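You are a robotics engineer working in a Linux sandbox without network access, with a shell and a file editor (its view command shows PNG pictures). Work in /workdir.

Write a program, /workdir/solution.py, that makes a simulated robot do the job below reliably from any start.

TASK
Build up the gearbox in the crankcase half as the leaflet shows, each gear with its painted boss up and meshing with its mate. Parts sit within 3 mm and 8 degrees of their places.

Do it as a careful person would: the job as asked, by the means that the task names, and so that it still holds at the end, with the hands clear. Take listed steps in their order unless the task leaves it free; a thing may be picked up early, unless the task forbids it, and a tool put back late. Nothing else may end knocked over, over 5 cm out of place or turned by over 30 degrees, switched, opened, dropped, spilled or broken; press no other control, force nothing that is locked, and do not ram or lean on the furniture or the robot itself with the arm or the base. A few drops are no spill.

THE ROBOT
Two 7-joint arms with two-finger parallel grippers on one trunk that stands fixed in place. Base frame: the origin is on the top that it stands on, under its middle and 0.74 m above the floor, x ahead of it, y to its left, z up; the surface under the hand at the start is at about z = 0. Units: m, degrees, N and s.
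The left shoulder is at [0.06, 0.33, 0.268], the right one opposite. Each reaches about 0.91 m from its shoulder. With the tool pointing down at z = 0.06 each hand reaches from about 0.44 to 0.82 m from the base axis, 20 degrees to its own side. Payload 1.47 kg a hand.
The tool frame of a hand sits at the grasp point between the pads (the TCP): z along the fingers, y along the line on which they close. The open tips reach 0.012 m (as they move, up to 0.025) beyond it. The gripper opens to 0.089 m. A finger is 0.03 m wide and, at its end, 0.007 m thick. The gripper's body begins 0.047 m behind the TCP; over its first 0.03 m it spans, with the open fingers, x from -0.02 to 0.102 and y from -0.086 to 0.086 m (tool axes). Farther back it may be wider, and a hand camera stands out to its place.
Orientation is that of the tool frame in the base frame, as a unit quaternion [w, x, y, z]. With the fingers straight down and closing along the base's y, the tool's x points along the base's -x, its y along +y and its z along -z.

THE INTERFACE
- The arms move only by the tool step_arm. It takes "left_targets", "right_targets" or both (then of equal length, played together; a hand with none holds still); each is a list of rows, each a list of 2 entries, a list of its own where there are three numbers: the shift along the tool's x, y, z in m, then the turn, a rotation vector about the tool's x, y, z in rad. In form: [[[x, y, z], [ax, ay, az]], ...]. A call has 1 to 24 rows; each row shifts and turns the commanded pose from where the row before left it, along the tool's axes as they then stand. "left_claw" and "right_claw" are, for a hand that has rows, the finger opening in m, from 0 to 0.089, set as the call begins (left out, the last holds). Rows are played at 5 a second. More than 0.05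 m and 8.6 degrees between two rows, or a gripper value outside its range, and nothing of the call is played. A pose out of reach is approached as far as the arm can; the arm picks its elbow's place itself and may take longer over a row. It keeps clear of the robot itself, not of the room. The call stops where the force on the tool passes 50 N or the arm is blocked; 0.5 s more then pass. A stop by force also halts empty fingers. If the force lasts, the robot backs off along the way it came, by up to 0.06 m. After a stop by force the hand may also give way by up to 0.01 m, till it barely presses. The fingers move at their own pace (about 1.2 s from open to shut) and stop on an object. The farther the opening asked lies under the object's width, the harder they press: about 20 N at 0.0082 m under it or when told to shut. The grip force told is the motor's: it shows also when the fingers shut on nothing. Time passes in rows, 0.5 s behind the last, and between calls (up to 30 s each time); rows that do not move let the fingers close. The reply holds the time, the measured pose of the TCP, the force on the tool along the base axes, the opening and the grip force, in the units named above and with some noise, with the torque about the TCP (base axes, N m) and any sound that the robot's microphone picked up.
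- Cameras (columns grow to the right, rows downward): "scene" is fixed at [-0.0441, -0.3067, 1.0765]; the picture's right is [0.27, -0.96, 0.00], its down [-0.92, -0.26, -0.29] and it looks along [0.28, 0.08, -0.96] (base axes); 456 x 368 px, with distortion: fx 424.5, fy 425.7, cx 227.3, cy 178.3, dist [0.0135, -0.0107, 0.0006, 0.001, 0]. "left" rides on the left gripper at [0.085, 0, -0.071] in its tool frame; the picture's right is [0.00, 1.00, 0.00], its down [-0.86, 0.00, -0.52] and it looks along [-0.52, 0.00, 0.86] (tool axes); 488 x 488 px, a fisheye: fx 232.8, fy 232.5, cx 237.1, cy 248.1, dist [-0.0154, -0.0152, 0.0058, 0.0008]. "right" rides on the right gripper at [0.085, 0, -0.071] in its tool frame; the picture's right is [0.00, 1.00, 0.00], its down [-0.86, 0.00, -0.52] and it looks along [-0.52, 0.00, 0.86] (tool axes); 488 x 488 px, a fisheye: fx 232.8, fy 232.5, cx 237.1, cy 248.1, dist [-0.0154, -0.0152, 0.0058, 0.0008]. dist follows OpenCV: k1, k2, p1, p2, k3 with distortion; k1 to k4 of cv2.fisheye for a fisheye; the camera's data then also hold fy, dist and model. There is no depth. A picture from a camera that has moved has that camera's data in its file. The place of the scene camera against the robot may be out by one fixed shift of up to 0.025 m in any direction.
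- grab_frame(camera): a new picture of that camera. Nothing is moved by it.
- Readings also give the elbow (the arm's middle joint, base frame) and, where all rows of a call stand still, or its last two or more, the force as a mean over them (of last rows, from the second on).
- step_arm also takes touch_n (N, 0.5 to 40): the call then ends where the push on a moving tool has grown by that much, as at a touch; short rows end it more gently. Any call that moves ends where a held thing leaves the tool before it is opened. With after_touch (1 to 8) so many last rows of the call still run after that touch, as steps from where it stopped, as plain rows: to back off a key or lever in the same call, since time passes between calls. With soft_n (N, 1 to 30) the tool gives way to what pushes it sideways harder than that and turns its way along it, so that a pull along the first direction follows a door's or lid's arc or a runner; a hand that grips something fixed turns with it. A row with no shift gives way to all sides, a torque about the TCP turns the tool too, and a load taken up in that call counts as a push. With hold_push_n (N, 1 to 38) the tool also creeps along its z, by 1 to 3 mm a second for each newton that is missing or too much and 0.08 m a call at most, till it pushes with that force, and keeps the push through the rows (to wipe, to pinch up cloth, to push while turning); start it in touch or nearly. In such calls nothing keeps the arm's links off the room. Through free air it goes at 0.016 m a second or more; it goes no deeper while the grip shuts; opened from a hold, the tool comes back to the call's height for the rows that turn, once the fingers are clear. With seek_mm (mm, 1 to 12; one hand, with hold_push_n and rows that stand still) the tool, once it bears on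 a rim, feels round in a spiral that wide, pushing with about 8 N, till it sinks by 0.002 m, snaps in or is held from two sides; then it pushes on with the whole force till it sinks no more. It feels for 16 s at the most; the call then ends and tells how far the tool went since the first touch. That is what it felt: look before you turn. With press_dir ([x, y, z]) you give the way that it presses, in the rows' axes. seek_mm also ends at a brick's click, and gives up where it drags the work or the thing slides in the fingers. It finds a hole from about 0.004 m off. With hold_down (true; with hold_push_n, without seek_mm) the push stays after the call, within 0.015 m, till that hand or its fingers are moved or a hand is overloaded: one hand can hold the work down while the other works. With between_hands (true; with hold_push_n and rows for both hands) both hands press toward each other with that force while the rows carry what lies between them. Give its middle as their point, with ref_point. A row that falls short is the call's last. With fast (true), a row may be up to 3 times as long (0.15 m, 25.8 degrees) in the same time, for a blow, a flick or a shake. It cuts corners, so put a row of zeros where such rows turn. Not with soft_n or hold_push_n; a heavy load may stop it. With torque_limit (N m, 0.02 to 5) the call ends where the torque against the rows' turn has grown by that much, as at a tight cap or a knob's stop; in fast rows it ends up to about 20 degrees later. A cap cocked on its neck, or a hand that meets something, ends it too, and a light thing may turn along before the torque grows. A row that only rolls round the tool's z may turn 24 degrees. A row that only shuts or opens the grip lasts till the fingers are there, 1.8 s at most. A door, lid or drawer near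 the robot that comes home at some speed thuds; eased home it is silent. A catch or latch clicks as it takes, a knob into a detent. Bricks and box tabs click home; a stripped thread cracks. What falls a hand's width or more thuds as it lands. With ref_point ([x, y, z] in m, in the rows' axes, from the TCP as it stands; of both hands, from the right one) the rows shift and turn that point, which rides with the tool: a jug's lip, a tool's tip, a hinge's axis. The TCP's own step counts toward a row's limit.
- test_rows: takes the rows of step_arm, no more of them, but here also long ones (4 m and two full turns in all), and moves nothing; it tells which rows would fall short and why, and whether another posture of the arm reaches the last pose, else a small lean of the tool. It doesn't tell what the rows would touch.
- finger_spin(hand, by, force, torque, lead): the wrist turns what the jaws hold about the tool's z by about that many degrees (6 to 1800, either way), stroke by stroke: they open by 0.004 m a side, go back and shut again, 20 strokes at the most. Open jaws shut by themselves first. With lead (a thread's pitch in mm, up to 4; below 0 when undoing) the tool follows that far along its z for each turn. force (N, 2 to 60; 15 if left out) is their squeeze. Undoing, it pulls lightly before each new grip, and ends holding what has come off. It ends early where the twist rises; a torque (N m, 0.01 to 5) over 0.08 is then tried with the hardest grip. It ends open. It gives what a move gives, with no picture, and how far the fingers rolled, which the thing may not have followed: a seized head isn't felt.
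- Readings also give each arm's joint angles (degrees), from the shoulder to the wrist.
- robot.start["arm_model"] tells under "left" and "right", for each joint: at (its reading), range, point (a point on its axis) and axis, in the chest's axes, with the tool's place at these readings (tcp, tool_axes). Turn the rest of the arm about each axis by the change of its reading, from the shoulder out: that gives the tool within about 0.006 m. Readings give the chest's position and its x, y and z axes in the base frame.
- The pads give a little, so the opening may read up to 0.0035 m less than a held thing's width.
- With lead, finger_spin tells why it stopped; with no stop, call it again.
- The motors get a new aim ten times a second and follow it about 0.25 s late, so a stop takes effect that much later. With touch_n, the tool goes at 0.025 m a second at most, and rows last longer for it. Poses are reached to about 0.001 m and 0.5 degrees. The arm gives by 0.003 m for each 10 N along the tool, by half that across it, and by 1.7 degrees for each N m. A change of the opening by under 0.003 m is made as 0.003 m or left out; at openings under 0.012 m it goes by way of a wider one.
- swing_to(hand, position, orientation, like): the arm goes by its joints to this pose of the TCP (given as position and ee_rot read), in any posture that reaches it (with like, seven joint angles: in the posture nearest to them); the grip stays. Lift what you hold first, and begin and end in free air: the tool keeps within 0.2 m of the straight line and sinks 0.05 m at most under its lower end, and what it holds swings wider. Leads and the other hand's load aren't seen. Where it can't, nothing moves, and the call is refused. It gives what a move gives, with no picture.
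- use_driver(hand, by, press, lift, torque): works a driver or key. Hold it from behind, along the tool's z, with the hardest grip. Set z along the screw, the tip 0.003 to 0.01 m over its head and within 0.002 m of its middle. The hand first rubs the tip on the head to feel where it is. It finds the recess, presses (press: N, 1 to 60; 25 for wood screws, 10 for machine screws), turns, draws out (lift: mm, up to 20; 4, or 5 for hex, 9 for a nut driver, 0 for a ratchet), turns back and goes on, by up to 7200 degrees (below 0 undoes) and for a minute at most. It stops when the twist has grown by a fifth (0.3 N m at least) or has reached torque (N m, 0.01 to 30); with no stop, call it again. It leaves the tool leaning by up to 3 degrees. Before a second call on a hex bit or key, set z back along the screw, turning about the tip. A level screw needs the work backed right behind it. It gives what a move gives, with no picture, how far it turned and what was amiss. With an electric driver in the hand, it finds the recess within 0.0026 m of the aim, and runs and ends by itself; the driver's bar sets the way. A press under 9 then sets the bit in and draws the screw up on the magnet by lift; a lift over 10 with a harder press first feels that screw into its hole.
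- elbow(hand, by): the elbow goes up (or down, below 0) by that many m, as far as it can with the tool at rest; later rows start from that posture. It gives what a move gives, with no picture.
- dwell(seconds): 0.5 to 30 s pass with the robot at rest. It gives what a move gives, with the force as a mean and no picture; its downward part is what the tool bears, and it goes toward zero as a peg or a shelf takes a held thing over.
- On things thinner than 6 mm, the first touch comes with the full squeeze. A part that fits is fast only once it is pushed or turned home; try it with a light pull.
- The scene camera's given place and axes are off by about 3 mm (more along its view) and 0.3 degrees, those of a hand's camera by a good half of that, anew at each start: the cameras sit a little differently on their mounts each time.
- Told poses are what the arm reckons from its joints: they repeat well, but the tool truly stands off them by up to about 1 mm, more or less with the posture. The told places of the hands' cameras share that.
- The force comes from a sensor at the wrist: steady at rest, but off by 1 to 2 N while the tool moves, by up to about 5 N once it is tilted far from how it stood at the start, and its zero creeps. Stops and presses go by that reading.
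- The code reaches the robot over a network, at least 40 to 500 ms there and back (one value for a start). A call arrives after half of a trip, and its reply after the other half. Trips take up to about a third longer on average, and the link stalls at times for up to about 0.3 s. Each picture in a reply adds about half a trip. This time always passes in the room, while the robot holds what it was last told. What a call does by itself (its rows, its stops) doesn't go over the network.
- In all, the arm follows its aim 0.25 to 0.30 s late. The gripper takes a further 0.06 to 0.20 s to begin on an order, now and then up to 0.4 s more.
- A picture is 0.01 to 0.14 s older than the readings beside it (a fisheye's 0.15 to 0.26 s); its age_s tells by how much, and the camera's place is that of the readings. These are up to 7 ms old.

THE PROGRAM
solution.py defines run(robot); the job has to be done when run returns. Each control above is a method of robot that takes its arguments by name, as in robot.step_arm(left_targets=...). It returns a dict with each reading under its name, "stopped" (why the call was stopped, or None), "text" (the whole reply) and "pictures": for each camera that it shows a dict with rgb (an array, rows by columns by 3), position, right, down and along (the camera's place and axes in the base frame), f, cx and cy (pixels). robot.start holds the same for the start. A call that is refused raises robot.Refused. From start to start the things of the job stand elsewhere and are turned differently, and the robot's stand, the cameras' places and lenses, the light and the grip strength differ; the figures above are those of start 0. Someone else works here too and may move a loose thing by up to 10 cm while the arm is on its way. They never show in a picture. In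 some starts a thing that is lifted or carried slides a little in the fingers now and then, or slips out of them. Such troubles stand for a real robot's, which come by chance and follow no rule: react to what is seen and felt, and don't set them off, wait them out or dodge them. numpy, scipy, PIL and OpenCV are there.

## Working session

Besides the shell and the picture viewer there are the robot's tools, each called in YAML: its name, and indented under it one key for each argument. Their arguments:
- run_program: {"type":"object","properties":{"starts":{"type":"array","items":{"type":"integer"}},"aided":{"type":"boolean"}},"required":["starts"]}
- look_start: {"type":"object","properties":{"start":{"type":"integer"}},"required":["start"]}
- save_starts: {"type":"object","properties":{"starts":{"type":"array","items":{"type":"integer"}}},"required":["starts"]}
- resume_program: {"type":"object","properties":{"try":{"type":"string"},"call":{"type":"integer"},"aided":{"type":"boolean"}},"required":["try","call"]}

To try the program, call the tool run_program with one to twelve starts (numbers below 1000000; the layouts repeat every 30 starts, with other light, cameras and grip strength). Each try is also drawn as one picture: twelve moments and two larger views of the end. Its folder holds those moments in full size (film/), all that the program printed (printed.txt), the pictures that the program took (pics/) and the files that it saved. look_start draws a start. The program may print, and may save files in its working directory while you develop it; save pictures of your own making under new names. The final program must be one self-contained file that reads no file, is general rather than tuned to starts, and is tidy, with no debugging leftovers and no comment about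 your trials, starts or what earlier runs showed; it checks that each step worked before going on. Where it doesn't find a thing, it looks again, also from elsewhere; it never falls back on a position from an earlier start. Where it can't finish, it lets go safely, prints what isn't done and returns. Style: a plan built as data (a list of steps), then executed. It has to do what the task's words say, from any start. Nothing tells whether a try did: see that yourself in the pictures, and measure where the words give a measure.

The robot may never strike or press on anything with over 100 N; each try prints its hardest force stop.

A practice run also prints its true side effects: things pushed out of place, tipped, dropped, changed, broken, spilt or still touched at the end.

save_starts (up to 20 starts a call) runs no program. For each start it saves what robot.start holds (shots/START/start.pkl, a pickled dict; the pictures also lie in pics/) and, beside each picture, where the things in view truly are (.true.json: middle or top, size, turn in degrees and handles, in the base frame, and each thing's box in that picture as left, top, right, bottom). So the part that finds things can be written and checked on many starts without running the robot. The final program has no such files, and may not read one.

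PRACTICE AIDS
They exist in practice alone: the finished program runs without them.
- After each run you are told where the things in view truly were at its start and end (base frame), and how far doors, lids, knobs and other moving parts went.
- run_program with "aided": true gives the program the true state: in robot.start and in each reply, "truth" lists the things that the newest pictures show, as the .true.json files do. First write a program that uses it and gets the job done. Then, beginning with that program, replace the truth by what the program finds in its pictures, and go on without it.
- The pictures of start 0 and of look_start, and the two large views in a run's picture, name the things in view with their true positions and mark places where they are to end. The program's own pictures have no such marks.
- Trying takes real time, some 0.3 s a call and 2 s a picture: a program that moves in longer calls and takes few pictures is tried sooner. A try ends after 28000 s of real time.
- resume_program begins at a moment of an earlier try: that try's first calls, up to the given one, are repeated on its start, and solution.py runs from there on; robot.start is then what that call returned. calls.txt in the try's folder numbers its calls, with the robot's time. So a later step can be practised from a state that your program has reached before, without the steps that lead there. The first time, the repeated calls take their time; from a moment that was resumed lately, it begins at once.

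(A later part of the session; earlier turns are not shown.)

```bash
cd /workdir && ls && cat build.sh && wc -l src/*.py && cat src/00_head.py src/05_hand.py src/10_view.py
```

```text
__pycache__
ba.py
ba1.py
build.sh
cal.pkl
cam.py
d3.py
dev_collect.py
devlib.py
dv.py
find.pkl
mont.py
pics
runs
shots
solution.py
src
start0
t24.pkl
t_case.py
t_col.py
t_dim.py
t_find.py
t_find_show.py
t_fix.py
t_fix2.py
t_fix3.py
t_lay.py
truth.py
v
x_phys.py
x_phys2.py
#!/bin/bash
cd /workdir; cat src/*.py "$@" > solution.py; python -m py_compile solution.py
  111 src/00_head.py
   28 src/05_hand.py
   89 src/10_view.py
   85 src/20_fit.py
  115 src/25_case.py
  141 src/30_shapes.py
  151 src/35_find.py
   72 src/40_arm.py
   66 src/45_room.py
  858 total
"""Builds up the gearbox in the crankcase half, step by step as the leaflet shows.

Lengths are in mm and angles in degrees; places are in the robot's base frame unless said otherwise.
"""
import copy
import itertools
from dataclasses import dataclass, field
from functools import cached_property

import cv2
import numpy as np
from scipy import ndimage
from scipy.spatial.transform import Rotation

EAST, NORTH, UP = np.eye(3)


class Setback(Exception):
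    """A step went wrong in a way that another attempt may mend."""


# ---------------------------------------------------------------- geometry

def vec(*values):
    return np.array(values, float)


def norm(v):
    return np.sqrt(np.einsum("...i,...i", v, v))


def unit(v):
    return v / (norm(v)[..., None] + 1e-12)


def wrap(angle):
    return (angle + 180) % 360 - 180


def azimuth(v):
    return np.degrees(np.arctan2(v[1], v[0]))


def heading(angle):
    return vec(np.cos(np.radians(angle)), np.sin(np.radians(angle)), 0)


def between(a, b):
    return np.degrees(np.arccos(np.clip(a @ b, -1, 1)))


def turn(axis, angle=1.0):
    """The rotation about an axis by an angle, which the axis' length multiplies."""
    return Rotation.from_rotvec(np.radians(angle) * axis).as_matrix()


def turn_of(rotation):
    return Rotation.from_matrix(rotation).as_rotvec(degrees=True)


def swing(a, b):
    """The least rotation that takes one direction into another."""
    across = np.cross(a, b)
    if norm(across) < 1e-9:
        across = np.cross(a, EAST if abs(a[0]) < 0.9 else NORTH)
    return turn(unit(across), between(a, b))


@dataclass(eq=False)
class Pose:
    """A frame: its origin and its axes as columns."""
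    at: np.ndarray
    axes: np.ndarray = field(default_factory=lambda: np.eye(3))

    @property
    def axis(self):
        return self.axes[:, 2]

    def __call__(self, points):
        return points @ self.axes.T + self.at

    def __mul__(self, other):
        return Pose(self(other.at), self.axes @ other.axes)

    def local(self, points):
        return (points - self.at) @ self.axes

    def inverse(self):
        return Pose(-self.at @ self.axes, self.axes.T)

    def shifted(self, by):
        return Pose(self.at + by, self.axes)

    def turned(self, rotation, about):
        return Pose(about + rotation @ (self.at - about), rotation @ self.axes)

    def along(self, height):
        return self.at + height * self.axis


def upright_tool(at, camera_side):
    """The tool pointing down, with its camera standing out toward an azimuth."""
    return Pose(np.asarray(at, float), turn(UP, camera_side) @ np.diag([1.0, -1.0, -1.0]))


def lean_and_side(axes):
    """Splits a tool's orientation into its lean (a rotation vector) and its camera's azimuth."""
    lean = swing(-UP, axes[:, 2])
    return turn_of(lean), azimuth(lean.T @ axes[:, 0])




# ---------------------------------------------------------------- the gripper's shape

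WIDE_OPEN = 89.0
CAMERA_BOXES = 2


def tip_reach(opening):
    """How far the finger tips stand beyond the TCP: they swing on links."""
    return np.sqrt(55 ** 2 - (opening / 2 - 9) ** 2) - 29.7


def hand_boxes(opening):
    """The gripper as boxes in the tool's frame: the fingers first, the camera and its bracket last."""
    half, tip = opening / 2, tip_reach(opening)
    finger = [((-15, half, tip - 12), (15, half + 7.5, tip)),
              ((-15, half, tip - 45), (15, half + 13, tip - 12)),
              ((-9, half + 3, tip - 68), (9, half + 35, tip - 42)),
              ((-9, 20, -100), (9, max(64, half + 43), tip - 60))]
    boxes = [box for (x0, y0, z0), (x1, y1, z1) in finger
             for box in (((x0, y0, z0), (x1, y1, z1)), ((x0, -y1, z0), (x1, -y0, z1)))]
    boxes += [((-21, -52, -80), (30, 52, -47)),
              ((-40, -52, -230), (40, 52, -80)),
              ((-60, -15, -127), (-30, 15, -78)),
              ((35, -12, -125), (90, 12, -90)),
              ((70, -14, -104), (108, 14, -62))]
    return np.array(boxes, float)
# ---------------------------------------------------------------- cameras

CAMERA_IN_TOOL = vec(85, 0, -70.5)

# Each tint covers a stretch of the plane of log(red / green) and log(blue / green). The last two are background.
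GREY, RED, YELLOW, BLUE, ORANGE, BACKGROUND = range(6)
TINT_STRETCHES = np.array([((0, 0.06), (0.05, -0.05)), ((0.42, -0.03), (1.2, -0.1)), ((0.1, -0.46), (0.2, -1.5)),
                           ((-0.07, 0.28), (-0.6, 0.75)), ((0.26, -0.12), (0.55, -0.42)),
                           ((0.17, -0.24), (0.26, -0.32)), ((-0.16, -0.11), (-0.35, -0.2))], np.float32)
TINT_WIDTHS = np.float32([0.08, 0.06, 0.06, 0.06, 0.04, 0.035, 0.035])


class View:
    """A picture of a hand's fisheye camera, with the place from which it was taken."""

    def __init__(self, picture, tool, gap, white=(1, 1, 1)):
        self.rgb = np.asarray(picture["rgb"])[..., :3].astype(np.float32) / np.float32(white)
        self.smooth = cv2.GaussianBlur(self.rgb, (0, 0), 0.6)
        axes = np.array([picture["right"], picture["down"], picture["along"]], float).T
        self.told = Pose(1000 * np.array(picture["position"], float), Rotation.from_matrix(axes).as_matrix())
        self.pose = self.told
        self.focal = vec(picture["f"], picture["fy"])
        self.centre = vec(picture["cx"], picture["cy"])
        self.lens = [float(k) for k in picture["dist"]]
        self.tool = tool
        self.gap = gap
        self.free = self.free_pixels()

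    def free_pixels(self):
        """Where the picture shows the room rather than the lens' rim or the hand itself."""
        free = np.zeros(self.rgb.shape[:2], np.uint8)
        cv2.circle(free, tuple(self.centre.astype(int).tolist()), int(1.07 * self.focal[0]), 1, -1)
        for low, high in hand_boxes(self.gap)[:-CAMERA_BOXES]:
            corners = self.tool(np.array(list(itertools.product(*zip(low, high)))))
            cv2.fillConvexPoly(free, cv2.convexHull(self.project(corners).astype(np.int32)), 0)
        return cv2.erode(free, np.ones((3, 3), np.uint8), borderValue=0) > 0

    @cached_property
    def tints(self):
        """For each pixel, how likely it is to be of each tint."""
        logs = np.log(self.smooth + 4)
        chroma = (logs[..., ::2] - logs[..., 1:2])[..., None, :] - TINT_STRETCHES[:, 0]
        run = TINT_STRETCHES[:, 1] - TINT_STRETCHES[:, 0]
        share = np.clip((chroma * run).sum(-1) / (run ** 2).sum(-1), 0, 1)
        likeness = (1 + (norm(chroma - share[..., None] * run) / TINT_WIDTHS) ** 2) ** -2
        likeness[..., BACKGROUND] += likeness[..., -1]
        return likeness[..., :-1] / likeness[..., :-1].sum(-1, keepdims=True)

    @cached_property
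    def grain(self):
        """For each pixel, the doubled angle across its edge, as a vector that is the longer the clearer the edge."""
        down, right = np.gradient(np.sqrt(self.smooth), axis=(0, 1))
        doubled = np.stack([(right ** 2 - down ** 2).mean(2), (2 * right * down).mean(2)], -1)
        return doubled / ((right ** 2 + down ** 2).mean(2) + 0.03)[..., None]

    def cells(self, pixels):
        """The rows and columns of the nearest pixels."""
        whole = np.clip(pixels + 0.5, 0, len(self.free) - 1).astype(np.intp)
        return whole[..., 1], whole[..., 0]

    def shows(self, pixels):
        return self.free[self.cells(pixels)]

    def mounted(self, mount):
        """This view corrected by a mount: shift and turn in the camera's axes, then a shift in the base's."""
        view = copy.copy(self)
        view.pose = (self.told * Pose(mount[:3], turn(mount[3:6]))).shifted(mount[6:])
        return view

    def stretch(self, angle):
        square = angle * angle
        k1, k2, k3, k4 = self.lens
        return 1 + square * (k1 + square * (k2 + square * (k3 + square * k4)))

    def project(self, points):
        local = self.pose.local(points)
        off_axis = np.hypot(local[..., 0], local[..., 1]) + 1e-9
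        angle = np.minimum(np.arctan2(off_axis, local[..., 2]), 1.5)
        return self.centre + self.focal * local[..., :2] * (angle * self.stretch(angle) / off_axis)[..., None]

    def ray(self, pixels):
        flat = (pixels - self.centre) / self.focal
        angle = radius = norm(flat) + 1e-9
        for _ in range(6):
            angle = radius / self.stretch(angle)
        local = np.concatenate([flat * (np.sin(angle) / radius)[..., None], np.cos(angle)[..., None]], -1)
        return local @ self.pose.axes.T
```

```bash
cd /workdir && cat src/20_fit.py src/25_case.py
```

```text
# ---------------------------------------------------------------- fitting edges

@dataclass(eq=False)
class Edges:
    """Points on edges, with the edges' directions. Polarity is 1 where the left side is the brighter, 0 if unknown."""
    points: np.ndarray
    tangents: np.ndarray
    polarity: np.ndarray

    def placed(self, pose):
        return Edges(pose(self.points), self.tangents @ pose.axes.T, self.polarity)

    def only(self, kept):
        return Edges(self.points[kept], self.tangents[kept], self.polarity[kept])


def joined(pieces):
    return Edges(*(np.concatenate([getattr(piece, name) for piece in pieces])
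                   for name in ("points", "tangents", "polarity")))


def arc(centre, radius, polarity=0, first=0, last=360, pitch=2.0):
    count = max(6, int(np.radians(last - first) * radius / pitch))
    angles = np.radians(first + (last - first) * (np.arange(count) + 0.5) / count)
    outward = np.stack([np.cos(angles), np.sin(angles), 0 * angles], 1)
    return Edges(centre + radius * outward, np.cross(UP, outward), np.full(count, polarity))


def line(a, b, polarity=0, pitch=2.0):
    count = max(1, int(norm(b - a) / pitch))
    share = (np.arange(count)[:, None] + 0.5) / count
    return Edges(a + share * (b - a), np.tile(unit(b - a), (count, 1)), np.full(count, polarity))


def polygon(corners, polarity=0, pitch=2.0):
    return joined([line(a, b, polarity, pitch) for a, b in zip(corners, np.roll(corners, -1, 0))])


def sample(image, pixels):
    """An image's values at an array of pixel places of any shape."""
    flat = pixels.reshape(-1, 2).astype(np.float32)
    padded = np.zeros((len(flat) // 512 + 1, 512, 2), np.float32)
    padded.reshape(-1, 2)[:len(flat)] = flat
    values = cv2.remap(image, padded, None, cv2.INTER_LINEAR)
    return values.reshape(-1, *image.shape[2:])[:len(flat)].reshape(pixels.shape[:-1] + image.shape[2:])


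def seek_edges(view, edges, reach):
    """Seeks each edge in the picture, within a reach in pixels.

    Gives how far off it is found, how fast a shift of its point would make up for that, and how clear it is.
    """
    pixels = view.project(edges.points)
    along = unit(view.project(edges.points + 0.1 * edges.tangents) - pixels)
    across = np.stack([along[:, 1], -along[:, 0]], 1)
    steps = np.arange(-reach - 0.75, reach + 0.76, 0.25)
    track = pixels[:, None] + steps[:, None] * across[:, None]
    profile = sum(sample(view.smooth, track + side * along[:, None]) for side in (-1, 0, 1)) / 3
    rise, steps = profile[:, 4:] - profile[:, :-4], steps[2:-2]
    polarity = edges.polarity[:, None]
    strength = np.where(polarity == 0, norm(rise) / np.sqrt(3), np.maximum(rise.mean(2) * polarity, 0))
    before, here, after = strength[:, :-2], strength[:, 1:-1], strength[:, 2:]
    merit = np.sqrt(here) * ((here >= before) & (here > after)) * np.exp(-0.5 * (steps[1:-1] / reach) ** 2)
    best = np.arange(len(pixels)), merit.argmax(1)
    before, here, after = before[best], here[best], after[best]
    offset = steps[1:-1][best[1]] + 0.25 * np.clip(0.5 * (before - after) / (before - 2 * here + after - 1e-9), -1, 1)
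    clearness = np.clip((here - 2) / 8, 0, 1) * (merit[best] > 0) * view.shows(pixels)
    slope = np.stack([((view.project(edges.points + 0.1 * axis) - pixels) * across).sum(1) for axis in np.eye(3)], 1)
    return offset, 10 * slope, clearness


def robust_step(slopes, offsets, weights, reach, stiffness, strain):
    """The change of the unknowns that best makes up the offsets, against springs that are strained already."""
    step = np.zeros(slopes.shape[1])
    for softness in (2, 1, 1, 1):
        weighted = slopes.T * (weights / (1 + (4 * (offsets - slopes @ step) / (reach * softness)) ** 2))
        step = np.linalg.solve(weighted @ slopes + stiffness, weighted @ offsets - stiffness @ strain)
    return step


def rigid_slopes(slope, points, about):
    """Slopes by a body's shift and by its turn about a point."""
    return np.hstack([slope, np.radians(np.cross(points - about, slope))])


# ---------------------------------------------------------------- the crankcase half
# Its frame stands on the bench's surface under the main shaft's seat; the lay shaft's seat lies toward -y.

MAIN_SEAT, LAY_SEAT = vec(0, 0, 56), vec(0, -42, 56)
DRUM_BOSS, KICK_BOSS = vec(60, -18.2, 56), vec(-12, -100.2, 56)
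NEAR_LUG, FAR_LUG = vec(-74.4, -108.5, 58), vec(74.2, 87.6, 58)
SLOT = vec(-56, -7, 50)
CRANK_BOSS = vec(-4, 76, 48)
BOLT_LUGS = [vec(x, y, 58) for x, y in ((91.5, 27.35), (93.5, -66.6), (36.5, -129.1), (-58.1, -121.7),
                                        (-85.5, -3.5), (-64.5, 109.4), (11.6, 132.3))]
RIM = np.array([(100, -22), (98, -50), (91, -72), (62, -106), (30, -131), (0, -136), (-30, -133), (-58, -120),
                (-73, -90), (-80, -50), (-83, 0), (-81, 60), (-75, 90), (-62, 110), (-30, 124), (10, 130), (38, 126),
                (56, 113), (66, 88), (68, 62), (75, 42), (89, 26), (97, 5)], float)
RIM_TOP, WALL, CASE_FLOOR = 58, 6, 30
CASE_POSTS = ([(MAIN_SEAT, 25), (LAY_SEAT, 25), (DRUM_BOSS, 14), (KICK_BOSS, 14), (CRANK_BOSS, 34),
               (NEAR_LUG, 10.6), (FAR_LUG, 10.6)] + [(lug, 7) for lug in BOLT_LUGS])

# What is made in one with the case, as (x, x, y, y, top): the board, the shafts' rack, the washers' rail,
# the holders of the strainer and of the dowels, the case's stand, the web between the seats, the strainer's pocket.
BLOCKS = [(-180.5, 129, -412, 387, 12), (74, 110.5, 162.5, 363, 35), (-75, -67, 165, 280, 20),
          (-136, -114, -256, -198, 22), (-138, -114, -367, -287, 20), (-75, 75, -134, 111, 20),
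          (-25, 25, -42, 0, 56), (-63, -49, -34, 20, 50)]


def rim_distance(points):
    """How far points lie outside the case's rim, seen from above."""
    flat, sides = points[..., None, :2] - RIM, np.roll(RIM, -1, 0) - RIM
    share = np.clip((flat * sides).sum(-1) / (sides ** 2).sum(-1), 0, 1)
    across = flat - share[..., None] * sides
    nearest = norm(across).argmin(-1)[..., None]
    outward = across[..., 1] * sides[:, 0] - across[..., 0] * sides[:, 1]
    return np.take_along_axis(norm(across) * np.sign(outward), nearest, -1)[..., 0]


def tub_distance(points):
    flat = np.stack([rim_distance(points), points[..., 2]], -1)
    return np.minimum(box_distance(flat, vec(-WALL, 0), vec(0, RIM_TOP)),
                      box_distance(flat, vec(-999, 0), vec(0, CASE_FLOOR)))


def rectangle(centre, half_x, half_y):
    return centre + np.array([(1, 1, 0), (-1, 1, 0), (-1, -1, 0), (1, -1, 0)]) * (half_x, half_y, 0)


def case_edges():
    """The edges of the machined faces, which are brighter than what lies round them."""
    pieces = [arc(MAIN_SEAT, 25, 1, 0, 180), arc(LAY_SEAT, 25, 1, 180, 360),
              line(LAY_SEAT + 25 * EAST, MAIN_SEAT + 25 * EAST, 1),
              line(MAIN_SEAT - 25 * EAST, LAY_SEAT - 25 * EAST, 1),
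              polygon(rectangle(SLOT, 7.1, 27.1), 1), polygon(rectangle(SLOT, 2.7, 22.3), -1),
              arc(CRANK_BOSS, 34, 1)]
    for seat in MAIN_SEAT, LAY_SEAT:
        pieces += [arc(seat, 17.7, -1), arc(seat - 6 * UP, 7.5, -1)]
    for boss, bore in (DRUM_BOSS, 6.4), (KICK_BOSS, 7.4):
        pieces += [arc(boss, 14, 1), arc(boss, bore, -1)]
    for lug, radius, bore in [(NEAR_LUG, 10.6, 5.3), (FAR_LUG, 10.6, 5.3)] + [(lug, 7, 2.4) for lug in BOLT_LUGS]:
        outward = azimuth(lug * (2, 1, 0))
        pieces += [arc(lug, radius, 1, outward - 80, outward + 80), arc(lug, bore, -1)]
    return joined(pieces)


CASE_EDGES = case_edges()


def spot_case(views):
    """Tries the case's edges at every place and turn in front of the robot, on level copies of the pictures."""
    pitch, half = 2.0, 75
    grid = np.stack(np.meshgrid(np.arange(0, 700, pitch), np.arange(-650, 650, pitch), [57.0], indexing="ij"), -1)[:, :, 0]
    slope = 0
    for view in views:
        pixels = view.project(grid)
        level = cv2.GaussianBlur(sample(view.smooth.mean(2), pixels), (0, 0), 1)
        rise = np.stack(np.gradient(level), -1)
        slope = slope + rise / (norm(rise)[..., None] + 3) * view.shows(pixels)[..., None]
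    slope = cv2.GaussianBlur(slope.astype(np.float32), (0, 0), 0.7)
    found = []
    for angle in range(0, 360, 2):
        edges = CASE_EDGES.placed(Pose(np.zeros(3), turn(UP, angle)))
        pattern = np.zeros((2 * half + 1, 2 * half + 1, 2), np.float32)
        cells = tuple(np.round(edges.points[:, :2] / pitch + half).astype(int).T)
        pattern[cells] = np.cross(UP, edges.tangents)[:, :2] * edges.polarity[:, None]
        match = cv2.matchTemplate(slope, pattern, cv2.TM_CCORR)
        row, column = np.unravel_index(match.argmax(), match.shape)
        found.append((match.max() / len(edges.points), angle, row + half, column + half))
    score, angle, row, column = max(found)
    return Pose(grid[row, column] * (1, 1, 0), turn(UP, angle)), score


def fit_case(case, views, mount, mount_spread, reaches=(5, 3, 2, 1.5, 1.5)):
    """Fits the case's pose and a camera's mount to pictures. Also gives the share of the edges that agree."""
    stiffness = np.diag(np.concatenate([vec(20, 20, 0.01, 0.001, 0.001, 20), np.repeat(mount_spread, 3)]) ** -2)
    given, mount = mount, mount.copy()
    for reach in reaches:
        edges, rows = CASE_EDGES.placed(case), []
        for view in views:
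            view = view.mounted(mount)
            offset, slope, clearness = seek_edges(view, edges, reach)
            by_camera = -rigid_slopes(slope, edges.points, view.pose.at).reshape(-1, 3) @ view.pose.axes
            rows.append((np.hstack([rigid_slopes(slope, edges.points, case.at), by_camera.reshape(-1, 6)]),
                         offset, clearness))
        slopes, offsets, weights = map(np.concatenate, zip(*rows))
        step = robust_step(slopes, offsets, weights, reach, stiffness, np.concatenate([np.zeros(6), (mount - given)[:6]]))
        case = Pose(case.at + step[:3] * (1, 1, 0), turn(UP, step[5]) @ case.axes)
        mount[:6] += step[6:]
    return case, mount, np.mean(weights * (abs(offsets) < 0.6))


def white_of(case, views):
    """A camera's colour cast, from the case's bare faces."""
    faces = case(joined([arc(MAIN_SEAT, 21.5, 0, 0, 180), arc(LAY_SEAT, 21.5, 0, 180, 360),
                         arc(DRUM_BOSS, 10), arc(KICK_BOSS, 10.5)]).points)
    colour = np.median(np.concatenate([sample(view.smooth, view.project(faces)) for view in views]), 0)
    return colour / colour.mean()
```

```bash
cd /workdir && cat src/30_shapes.py src/35_find.py
```

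```text
# ---------------------------------------------------------------- the parts' shapes
# A part's frame has its origin in the middle of its foot, and z along its axis.

MODULE = 1.75


def box_distance(points, low, high):
    beyond = np.maximum(low - points, points - high)
    return norm(np.maximum(beyond, 0)) + np.minimum(beyond.max(-1), 0)


class Shape:
    """What a part looks like: its edges, points in its skin and in a halo round it, and from where each is seen."""
    teeth = 0

    def prepare(self, edges, directions):
        self.edges, self.directions = edges, directions
        reach = self.radius + 5
        cloud = np.random.default_rng(0).uniform((-reach, -reach, -5), (reach, reach, self.height + 5), (40000, 3))
        depth = self.distance(cloud)
        skin = cloud[(depth > -1.5) & (depth < -0.5)]
        self.skin = skin[self.tint(skin) >= 0][:160]
        self.skin_tint = self.tint(self.skin)
        self.halo = cloud[(depth > 2) & (depth < 4)][:300]
        march = np.concatenate([np.arange(0, 10, 0.75), np.arange(10, 100, 2)])[:, None, None]

        def nearest(points, steps):
            return np.array([self.distance(points + steps * way).min(0) for way in directions])

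        self.edge_seen = (nearest(edges.points, march[1:]) > -0.25) & (abs(directions @ edges.tangents.T) < 0.97)
        self.skin_seen = nearest(self.skin, march[4:]) > -0.25
        self.halo_seen = np.minimum(nearest(self.halo, march), nearest(self.halo, -march)) > 1.5

    def seen_from(self, pose, camera):
        """The row of the tables of what is seen."""
        toward = unit(camera - pose.along(self.height / 2))
        return (self.directions @ (toward @ self.facing(pose.axes, toward))).argmax()

    def visible_edges(self, pose, camera):
        axes = self.facing(pose.axes, camera - pose.along(self.height / 2))
        return self.edges.only(self.edge_seen[self.seen_from(pose, camera)]).placed(Pose(pose.at, axes))


class Turned(Shape):
    """A part made on a lathe: sections (low, high, radius, tint) and painted rings (height, inner, outer, tint)."""
    round = True

    def __init__(self, sections, bore=0.0, rings=(), teeth=0):
        self.sections, self.bore, self.rings, self.teeth = sections, bore, rings, teeth
        self.height = sections[-1][1]
        self.radius = max(section[2] for section in sections)
        pitch = 1.0 if self.radius < 6 else 2.0
        plain = sections[1:] if teeth else sections
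        circles = {(z, round(radius)): radius for low, high, radius, _ in plain for z in (low, high)}
        circles |= {(z, round(radius)): radius for z, inner, outer, _ in rings for radius in (inner, outer)}
        circles |= {(z, 0): bore for z in (0, self.height) if bore}
        pieces = [arc(z * UP, radius, pitch=pitch) for (z, _), radius in circles.items()]
        pieces += [line(vec(0, side * radius, low), vec(0, side * radius, high), pitch=pitch)
                   for low, high, radius, _ in plain for side in (-1, 1) if high - low > 3]
        slants = np.radians(np.arange(3, 180, 6))
        self.prepare(joined(pieces), np.stack([np.sin(slants), 0 * slants, np.cos(slants)], 1))

    def distance(self, points):
        flat = np.stack([np.hypot(points[..., 0], points[..., 1]), points[..., 2]], -1)
        return np.min([box_distance(flat, vec(self.bore or -radius, low), vec(radius, high))
                       for low, high, radius, _ in self.sections], 0)

    def tint(self, points):
        """The tint at points of the skin; none (-1) in the bore and among the teeth."""
        radial, height = norm(points[:, :2]), points[:, 2]
        tints = np.full(len(points), GREY)
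        for low, high, _, tint in self.sections:
            tints[(height > low) & (height < high)] = tint
        for z, inner, outer, tint in self.rings:
            tints[(abs(height - z) < 2) & (radial > inner) & (radial < outer)] = tint
        in_bore = (radial < self.bore + 1.5) & (abs(height - self.height / 2) < self.height / 2 - 1.5) & (self.bore > 5)
        return np.where(in_bore | (radial > self.radius - 3) & (self.teeth > 0), -1, tints)

    @staticmethod
    def facing(axes, toward):
        """The same axis, with x turned toward a direction."""
        side = unit(np.cross(axes[..., 2], toward + 1e-6))
        return np.stack([np.cross(side, axes[..., 2]), side, axes[..., 2]], -1)


class Plate(Shape):
    """A flat frame, long along x and thin along y, round a window of brass gauze."""
    round = False

    def __init__(self, length, thickness, height, border):
        self.height, self.radius, self.border = height, length / 2, border
        self.low, self.high = vec(-length / 2, -thickness / 2, 0), vec(length / 2, thickness / 2, height)
        corners = np.array(list(itertools.product(*zip(self.low, self.high))))
        pieces = [line(a, b) for a, b in itertools.combinations(corners, 2) if np.sum(a != b) == 1]
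        ways = np.array([way for way in itertools.product((-1, -0.3, 0.3, 1), repeat=3) if 1 in np.abs(way)])
        self.prepare(joined(pieces), unit(ways))

    def distance(self, points):
        return box_distance(points, self.low, self.high)

    def tint(self, points):
        return np.where(box_distance(points[:, ::2], self.low[::2], self.high[::2]) < -self.border, YELLOW, GREY)

    @staticmethod
    def facing(axes, toward):
        return axes


def gear(teeth, paint):
    tip = MODULE * (teeth / 2 + 1)
    ring = [(8.5, 12, min(16.6, tip - 4.5), paint)] if teeth > 17 else []
    return Turned([(0, 8.5, tip, GREY), (8.5, 12, 12, GREY), (12, 16.2, 12.2, paint)], 7.7, ring, teeth)


BEARING = Turned([(0, 11, 17.2, GREY)], 7.6, [(z, 10.5, 14.5, ORANGE) for z in (0, 11)])
MAIN_SHAFT = Turned([(0, 22, 7.3, GREY), (22, 32.5, 13.6, GREY), (32.5, 39, 10, GREY), (39, 102.5, 7.3, GREY)])
LAY_SHAFT = Turned([(0, 22, 7.2, GREY), (22, 24, 9.7, GREY), (24, 102.5, 7.2, GREY)])
WASHER = Turned([(0, 2, 13.4, GREY)], 7.9)
DRUM = Turned([(0, 18, 6, GREY), (18, 80, 17.1, GREY), (80, 92, 5.6, GREY)])
SPINDLE = Turned([(0, 17.5, 6.8, GREY), (17.5, 22.5, 13.5, YELLOW), (22.5, 46, 12.4, GREY), (46, 50.3, 14, YELLOW),
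                  (50.3, 88, 6.8, GREY)])
DOWEL = Turned([(0, 20, 5, GREY)], 3.0)
STRAINER = Plate(44, 5, 34, 4)


def fit_pose(shape, pose, views, spread=(10, 10, 10, 20, 20, 20), reaches=(3, 2, 1.5, 1.5)):
    """Fits a part's pose to pictures, within a spread of shifts and turns. Also gives the share of edges that agree."""
    stiffness, strain = np.diag(vec(*spread) ** -2), np.zeros(6)
    for reach in reaches:
        middle, rows = pose.along(shape.height / 2), []
        for view in views:
            edges = shape.visible_edges(pose, view.pose.at)
            offset, slope, clearness = seek_edges(view, edges, reach)
            rows.append((rigid_slopes(slope, edges.points, middle), offset, clearness))
        slopes, offsets, weights = map(np.concatenate, zip(*rows))
        step = robust_step(slopes, offsets, weights, reach, stiffness, strain)
        strain += step
        pose = pose.turned(turn(step[3:]), middle).shifted(step[:3])
    return pose, np.mean(weights * (abs(offsets) < 0.6))


# ---------------------------------------------------------------- finding parts

VOXEL = 4.0
CHANCE = np.random.default_rng(1)


def best_views(views, point, count=5):
    """The views that show a point from nearest."""
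    showing = [view for view in views if view.shows(view.project(point)) and norm(view.pose.at - point) < 480]
    return sorted(showing, key=lambda view: norm(view.pose.at - point))[:count]


def some(points, count):
    return np.linspace(0, len(points) - 1, min(count, len(points))).astype(int)


def rate(shape, poses, views):
    """How well each of some neighbouring poses of a part explains the pictures, up to 1: by edges, skin and halo."""
    at, axes = np.array([pose.at for pose in poses]), np.array([pose.axes for pose in poses])
    marks, weights = [], []
    for view in views:
        row = shape.seen_from(poses[0], view.pose.at)
        edges = shape.edges.only(shape.edge_seen[row])
        edges = edges.only(some(edges.points, 70))
        skin, tint = shape.skin[shape.skin_seen[row]][:60], shape.skin_tint[shape.skin_seen[row]][:60]
        halo = shape.halo[shape.halo_seen[row]][:40]
        groups = [edges.points, edges.points + 0.2 * edges.tangents, skin, halo]
        facing = shape.facing(axes, view.pose.at - poses[0].along(shape.height / 2))
        pixels = view.project(at[:, None] + np.concatenate(groups) @ facing.transpose(0, 2, 1))
        on_edge, ahead, on_skin, in_halo = np.split(pixels, np.cumsum([len(group) for group in groups[:-1]]), 1)
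        x, y = np.moveaxis(unit(ahead - on_edge), -1, 0)
        grain = view.grain[view.cells(on_edge)]
        terms = [(on_edge, grain[..., 0] * (y * y - x * x) - grain[..., 1] * 2 * x * y, 0.5),
                 (on_skin, view.tints[(*view.cells(on_skin), tint)], 0.3),
                 (in_halo, view.tints[(*view.cells(in_halo), BACKGROUND)], 0.2)]
        marks.append(sum(share * (view.shows(where) * mark).sum(1) / (view.shows(where).sum(1) + 1)
                         for where, mark, share in terms))
        weights.append(view.shows(on_edge[0]).mean() / norm(view.pose.at - at[0]) + 1e-9)
    return np.average(marks, 0, weights)


def jostle(shape, pose, views, spread, rounds, crowd=60):
    """Improves a pose by trying many near it, round after round."""
    spread = np.array(spread, float)
    for _ in range(rounds):
        middle = pose.along(shape.height / 2)
        steps = CHANCE.normal(size=(crowd, 6)) * spread
        steps[0] = 0
        poses = [pose.turned(rotation, middle).shifted(step) for rotation, step in zip(turn(steps[:, 3:]), steps[:, :3])]
        best = steps[np.argsort(-rate(shape, poses, views))[:crowd // 10]]
        pose = pose.turned(turn(best[:, 3:].mean(0)), middle).shifted(best[:, :3].mean(0))
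        spread = 0.5 * spread + 0.4 * best.std(0)
    return pose, rate(shape, [pose], views)[0]


class Hull:
    """A box of the room in voxels: how surely each one is filled, and with which paint."""

    def __init__(self, views, low, high):
        self.low = low
        grid = self.grid = np.stack(np.meshgrid(*(np.arange(a, b, VOXEL) for a, b in zip(low, high)), indexing="ij"), -1)
        sums, counts = np.zeros(grid.shape[:3] + (BACKGROUND + 1,), np.float32), np.zeros(grid.shape[:3], np.float32)
        for view in views:
            near = np.nonzero(norm(grid[:, :, 0] - view.pose.at) < 470)
            cells = view.cells(view.project(grid[near]))
            sums[near] += view.tints[cells] * view.free[cells][..., None]
            counts[near] += view.free[cells]
        shares = np.moveaxis(sums / np.maximum(counts, 2)[..., None], -1, 0)
        filled = shares[:BACKGROUND].sum(0) ** 2
        self.evidence = np.ascontiguousarray([filled] + [filled ** 0.3 * share ** 0.7 for share in shares[1:BACKGROUND]])

    def footprints(self, height):
        """The outlines of the large things at a height."""
        filled = (self.evidence[GREY, :, :, int((height - self.low[2]) / VOXEL)] > 0.7).astype(np.uint8)
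        labels, count = ndimage.label(cv2.morphologyEx(filled, cv2.MORPH_OPEN, np.ones((7, 7), np.uint8)))
        return [self.grid[labels == label, 0] for label in range(1, count + 1)]

    def leave_out(self, solid):
        cells = tuple(np.argwhere(self.evidence[GREY] > 0.05).T)
        inside = solid.gaps(self.grid[cells][:, None]) < 1
        self.evidence[(slice(None), *(index[inside] for index in cells))] = 0

    def match(self, shape, axes, level):
        """For a part that rests on a level in one attitude: how well it matches at each place, and its foot's height."""
        foot = level - (shape.skin @ axes[2]).min() + 0.5
        halo = shape.halo[abs(unit(shape.halo - shape.height / 2 * UP) @ axes[2]) < 0.7][:40]
        points = np.concatenate([shape.skin[:80], halo]) @ axes.T + (0, 0, foot - self.low[2])
        cells = np.round(points / VOXEL).astype(int)
        channels = np.concatenate([shape.skin_tint[:80], np.full(len(halo), GREY)])
        weights = np.concatenate([np.full(80, 1 / 80), np.full(len(halo), -0.8 / len(halo))])
        _, rows, columns, layers = self.evidence.shape
        total = np.zeros((rows, columns), np.float32)
        for (i, j, k), channel, weight in zip(cells, channels, weights.tolist()):
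            layer = self.evidence[channel, max(i, 0):rows + min(i, 0), max(j, 0):columns + min(j, 0), np.clip(k, 0, layers - 1)]
            total[max(-i, 0):rows - max(i, 0), max(-j, 0):columns - max(j, 0)] += weight * layer
        return total, foot

    def guesses(self, shape, attitudes, levels, count):
        """The poses in which a part matches best."""
        found = []
        for axes, level in itertools.product(attitudes, levels):
            total, foot = self.match(shape, axes, level)
            peaks = np.argwhere((total >= cv2.dilate(total, np.ones((5, 5), np.uint8))) & (total > 0.12))
            for i, j in peaks[np.argsort(-total[tuple(peaks.T)])[:count]]:
                found.append((total[i, j], Pose(vec(self.low[0] + VOXEL * i, self.low[1] + VOXEL * j, foot), axes)))
        return [pose for _, pose in sorted(found, key=lambda guess: -guess[0])]


def tipped(slant, count):
    return [turn(heading(side), slant) for side in np.arange(count) * 360 / count]


def attitudes(shape):
    """The ways in which a part may stand or lie, in groups from the likeliest on."""
    if not shape.round:
        return [[turn(UP, side) for side in range(0, 180, 15)],
                [turn(UP, side) @ turn(EAST, slant) for side in range(0, 360, 15) for slant in (90, 60)]]
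    if shape.height > 2 * shape.radius + 5:
        return [[np.eye(3)], tipped(90, 24) + tipped(180, 1), tipped(72, 24) + tipped(50, 16) + tipped(25, 8)]
    return [[np.eye(3)], tipped(28, 8) + tipped(180, 1), tipped(55, 8) + tipped(90, 12) + tipped(150, 8)]


def overlap(shape, pose, other_shape, other_pose):
    """Whether two parts would fill some of the same room."""
    return max(np.mean(other_shape.distance(other_pose.local(pose(shape.skin))) < 0.5),
               np.mean(shape.distance(pose.local(other_pose(other_shape.skin))) < 0.5)) > 0.08


def jostle_spread(shape):
    tilt = min(12, 250 / max(shape.height, 2 * shape.radius))
    return vec(2, 2, 1.5, tilt, tilt, 0 if shape.round and shape.height < 15 else tilt)


def candidates(shape, poses, views, taken, count):
    """Of rough poses that clash with no part found, the few that the pictures bear out best: improved and rated."""
    distinct = []
    for pose in poses:
        middle = pose.along(shape.height / 2)
        if len(distinct) < 4 * count + 4 and not any(
                norm(middle - other.along(shape.height / 2)) < 10 and between(pose.axis, other.axis) < 35
                for other in distinct) and not any(overlap(shape, pose, *other) for other in taken):
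            distinct.append(pose)
    tried = []
    for pose in distinct:
        near = best_views(views, pose.along(shape.height / 2))
        if len(near) > 1:
            tried.append((*jostle(shape, pose, near, jostle_spread(shape), 1, 40), near))
    tried.sort(key=lambda trial: -trial[1])
    return [jostle(shape, pose, near, jostle_spread(shape), 4) for pose, _, near in tried[:count + 1]]
```

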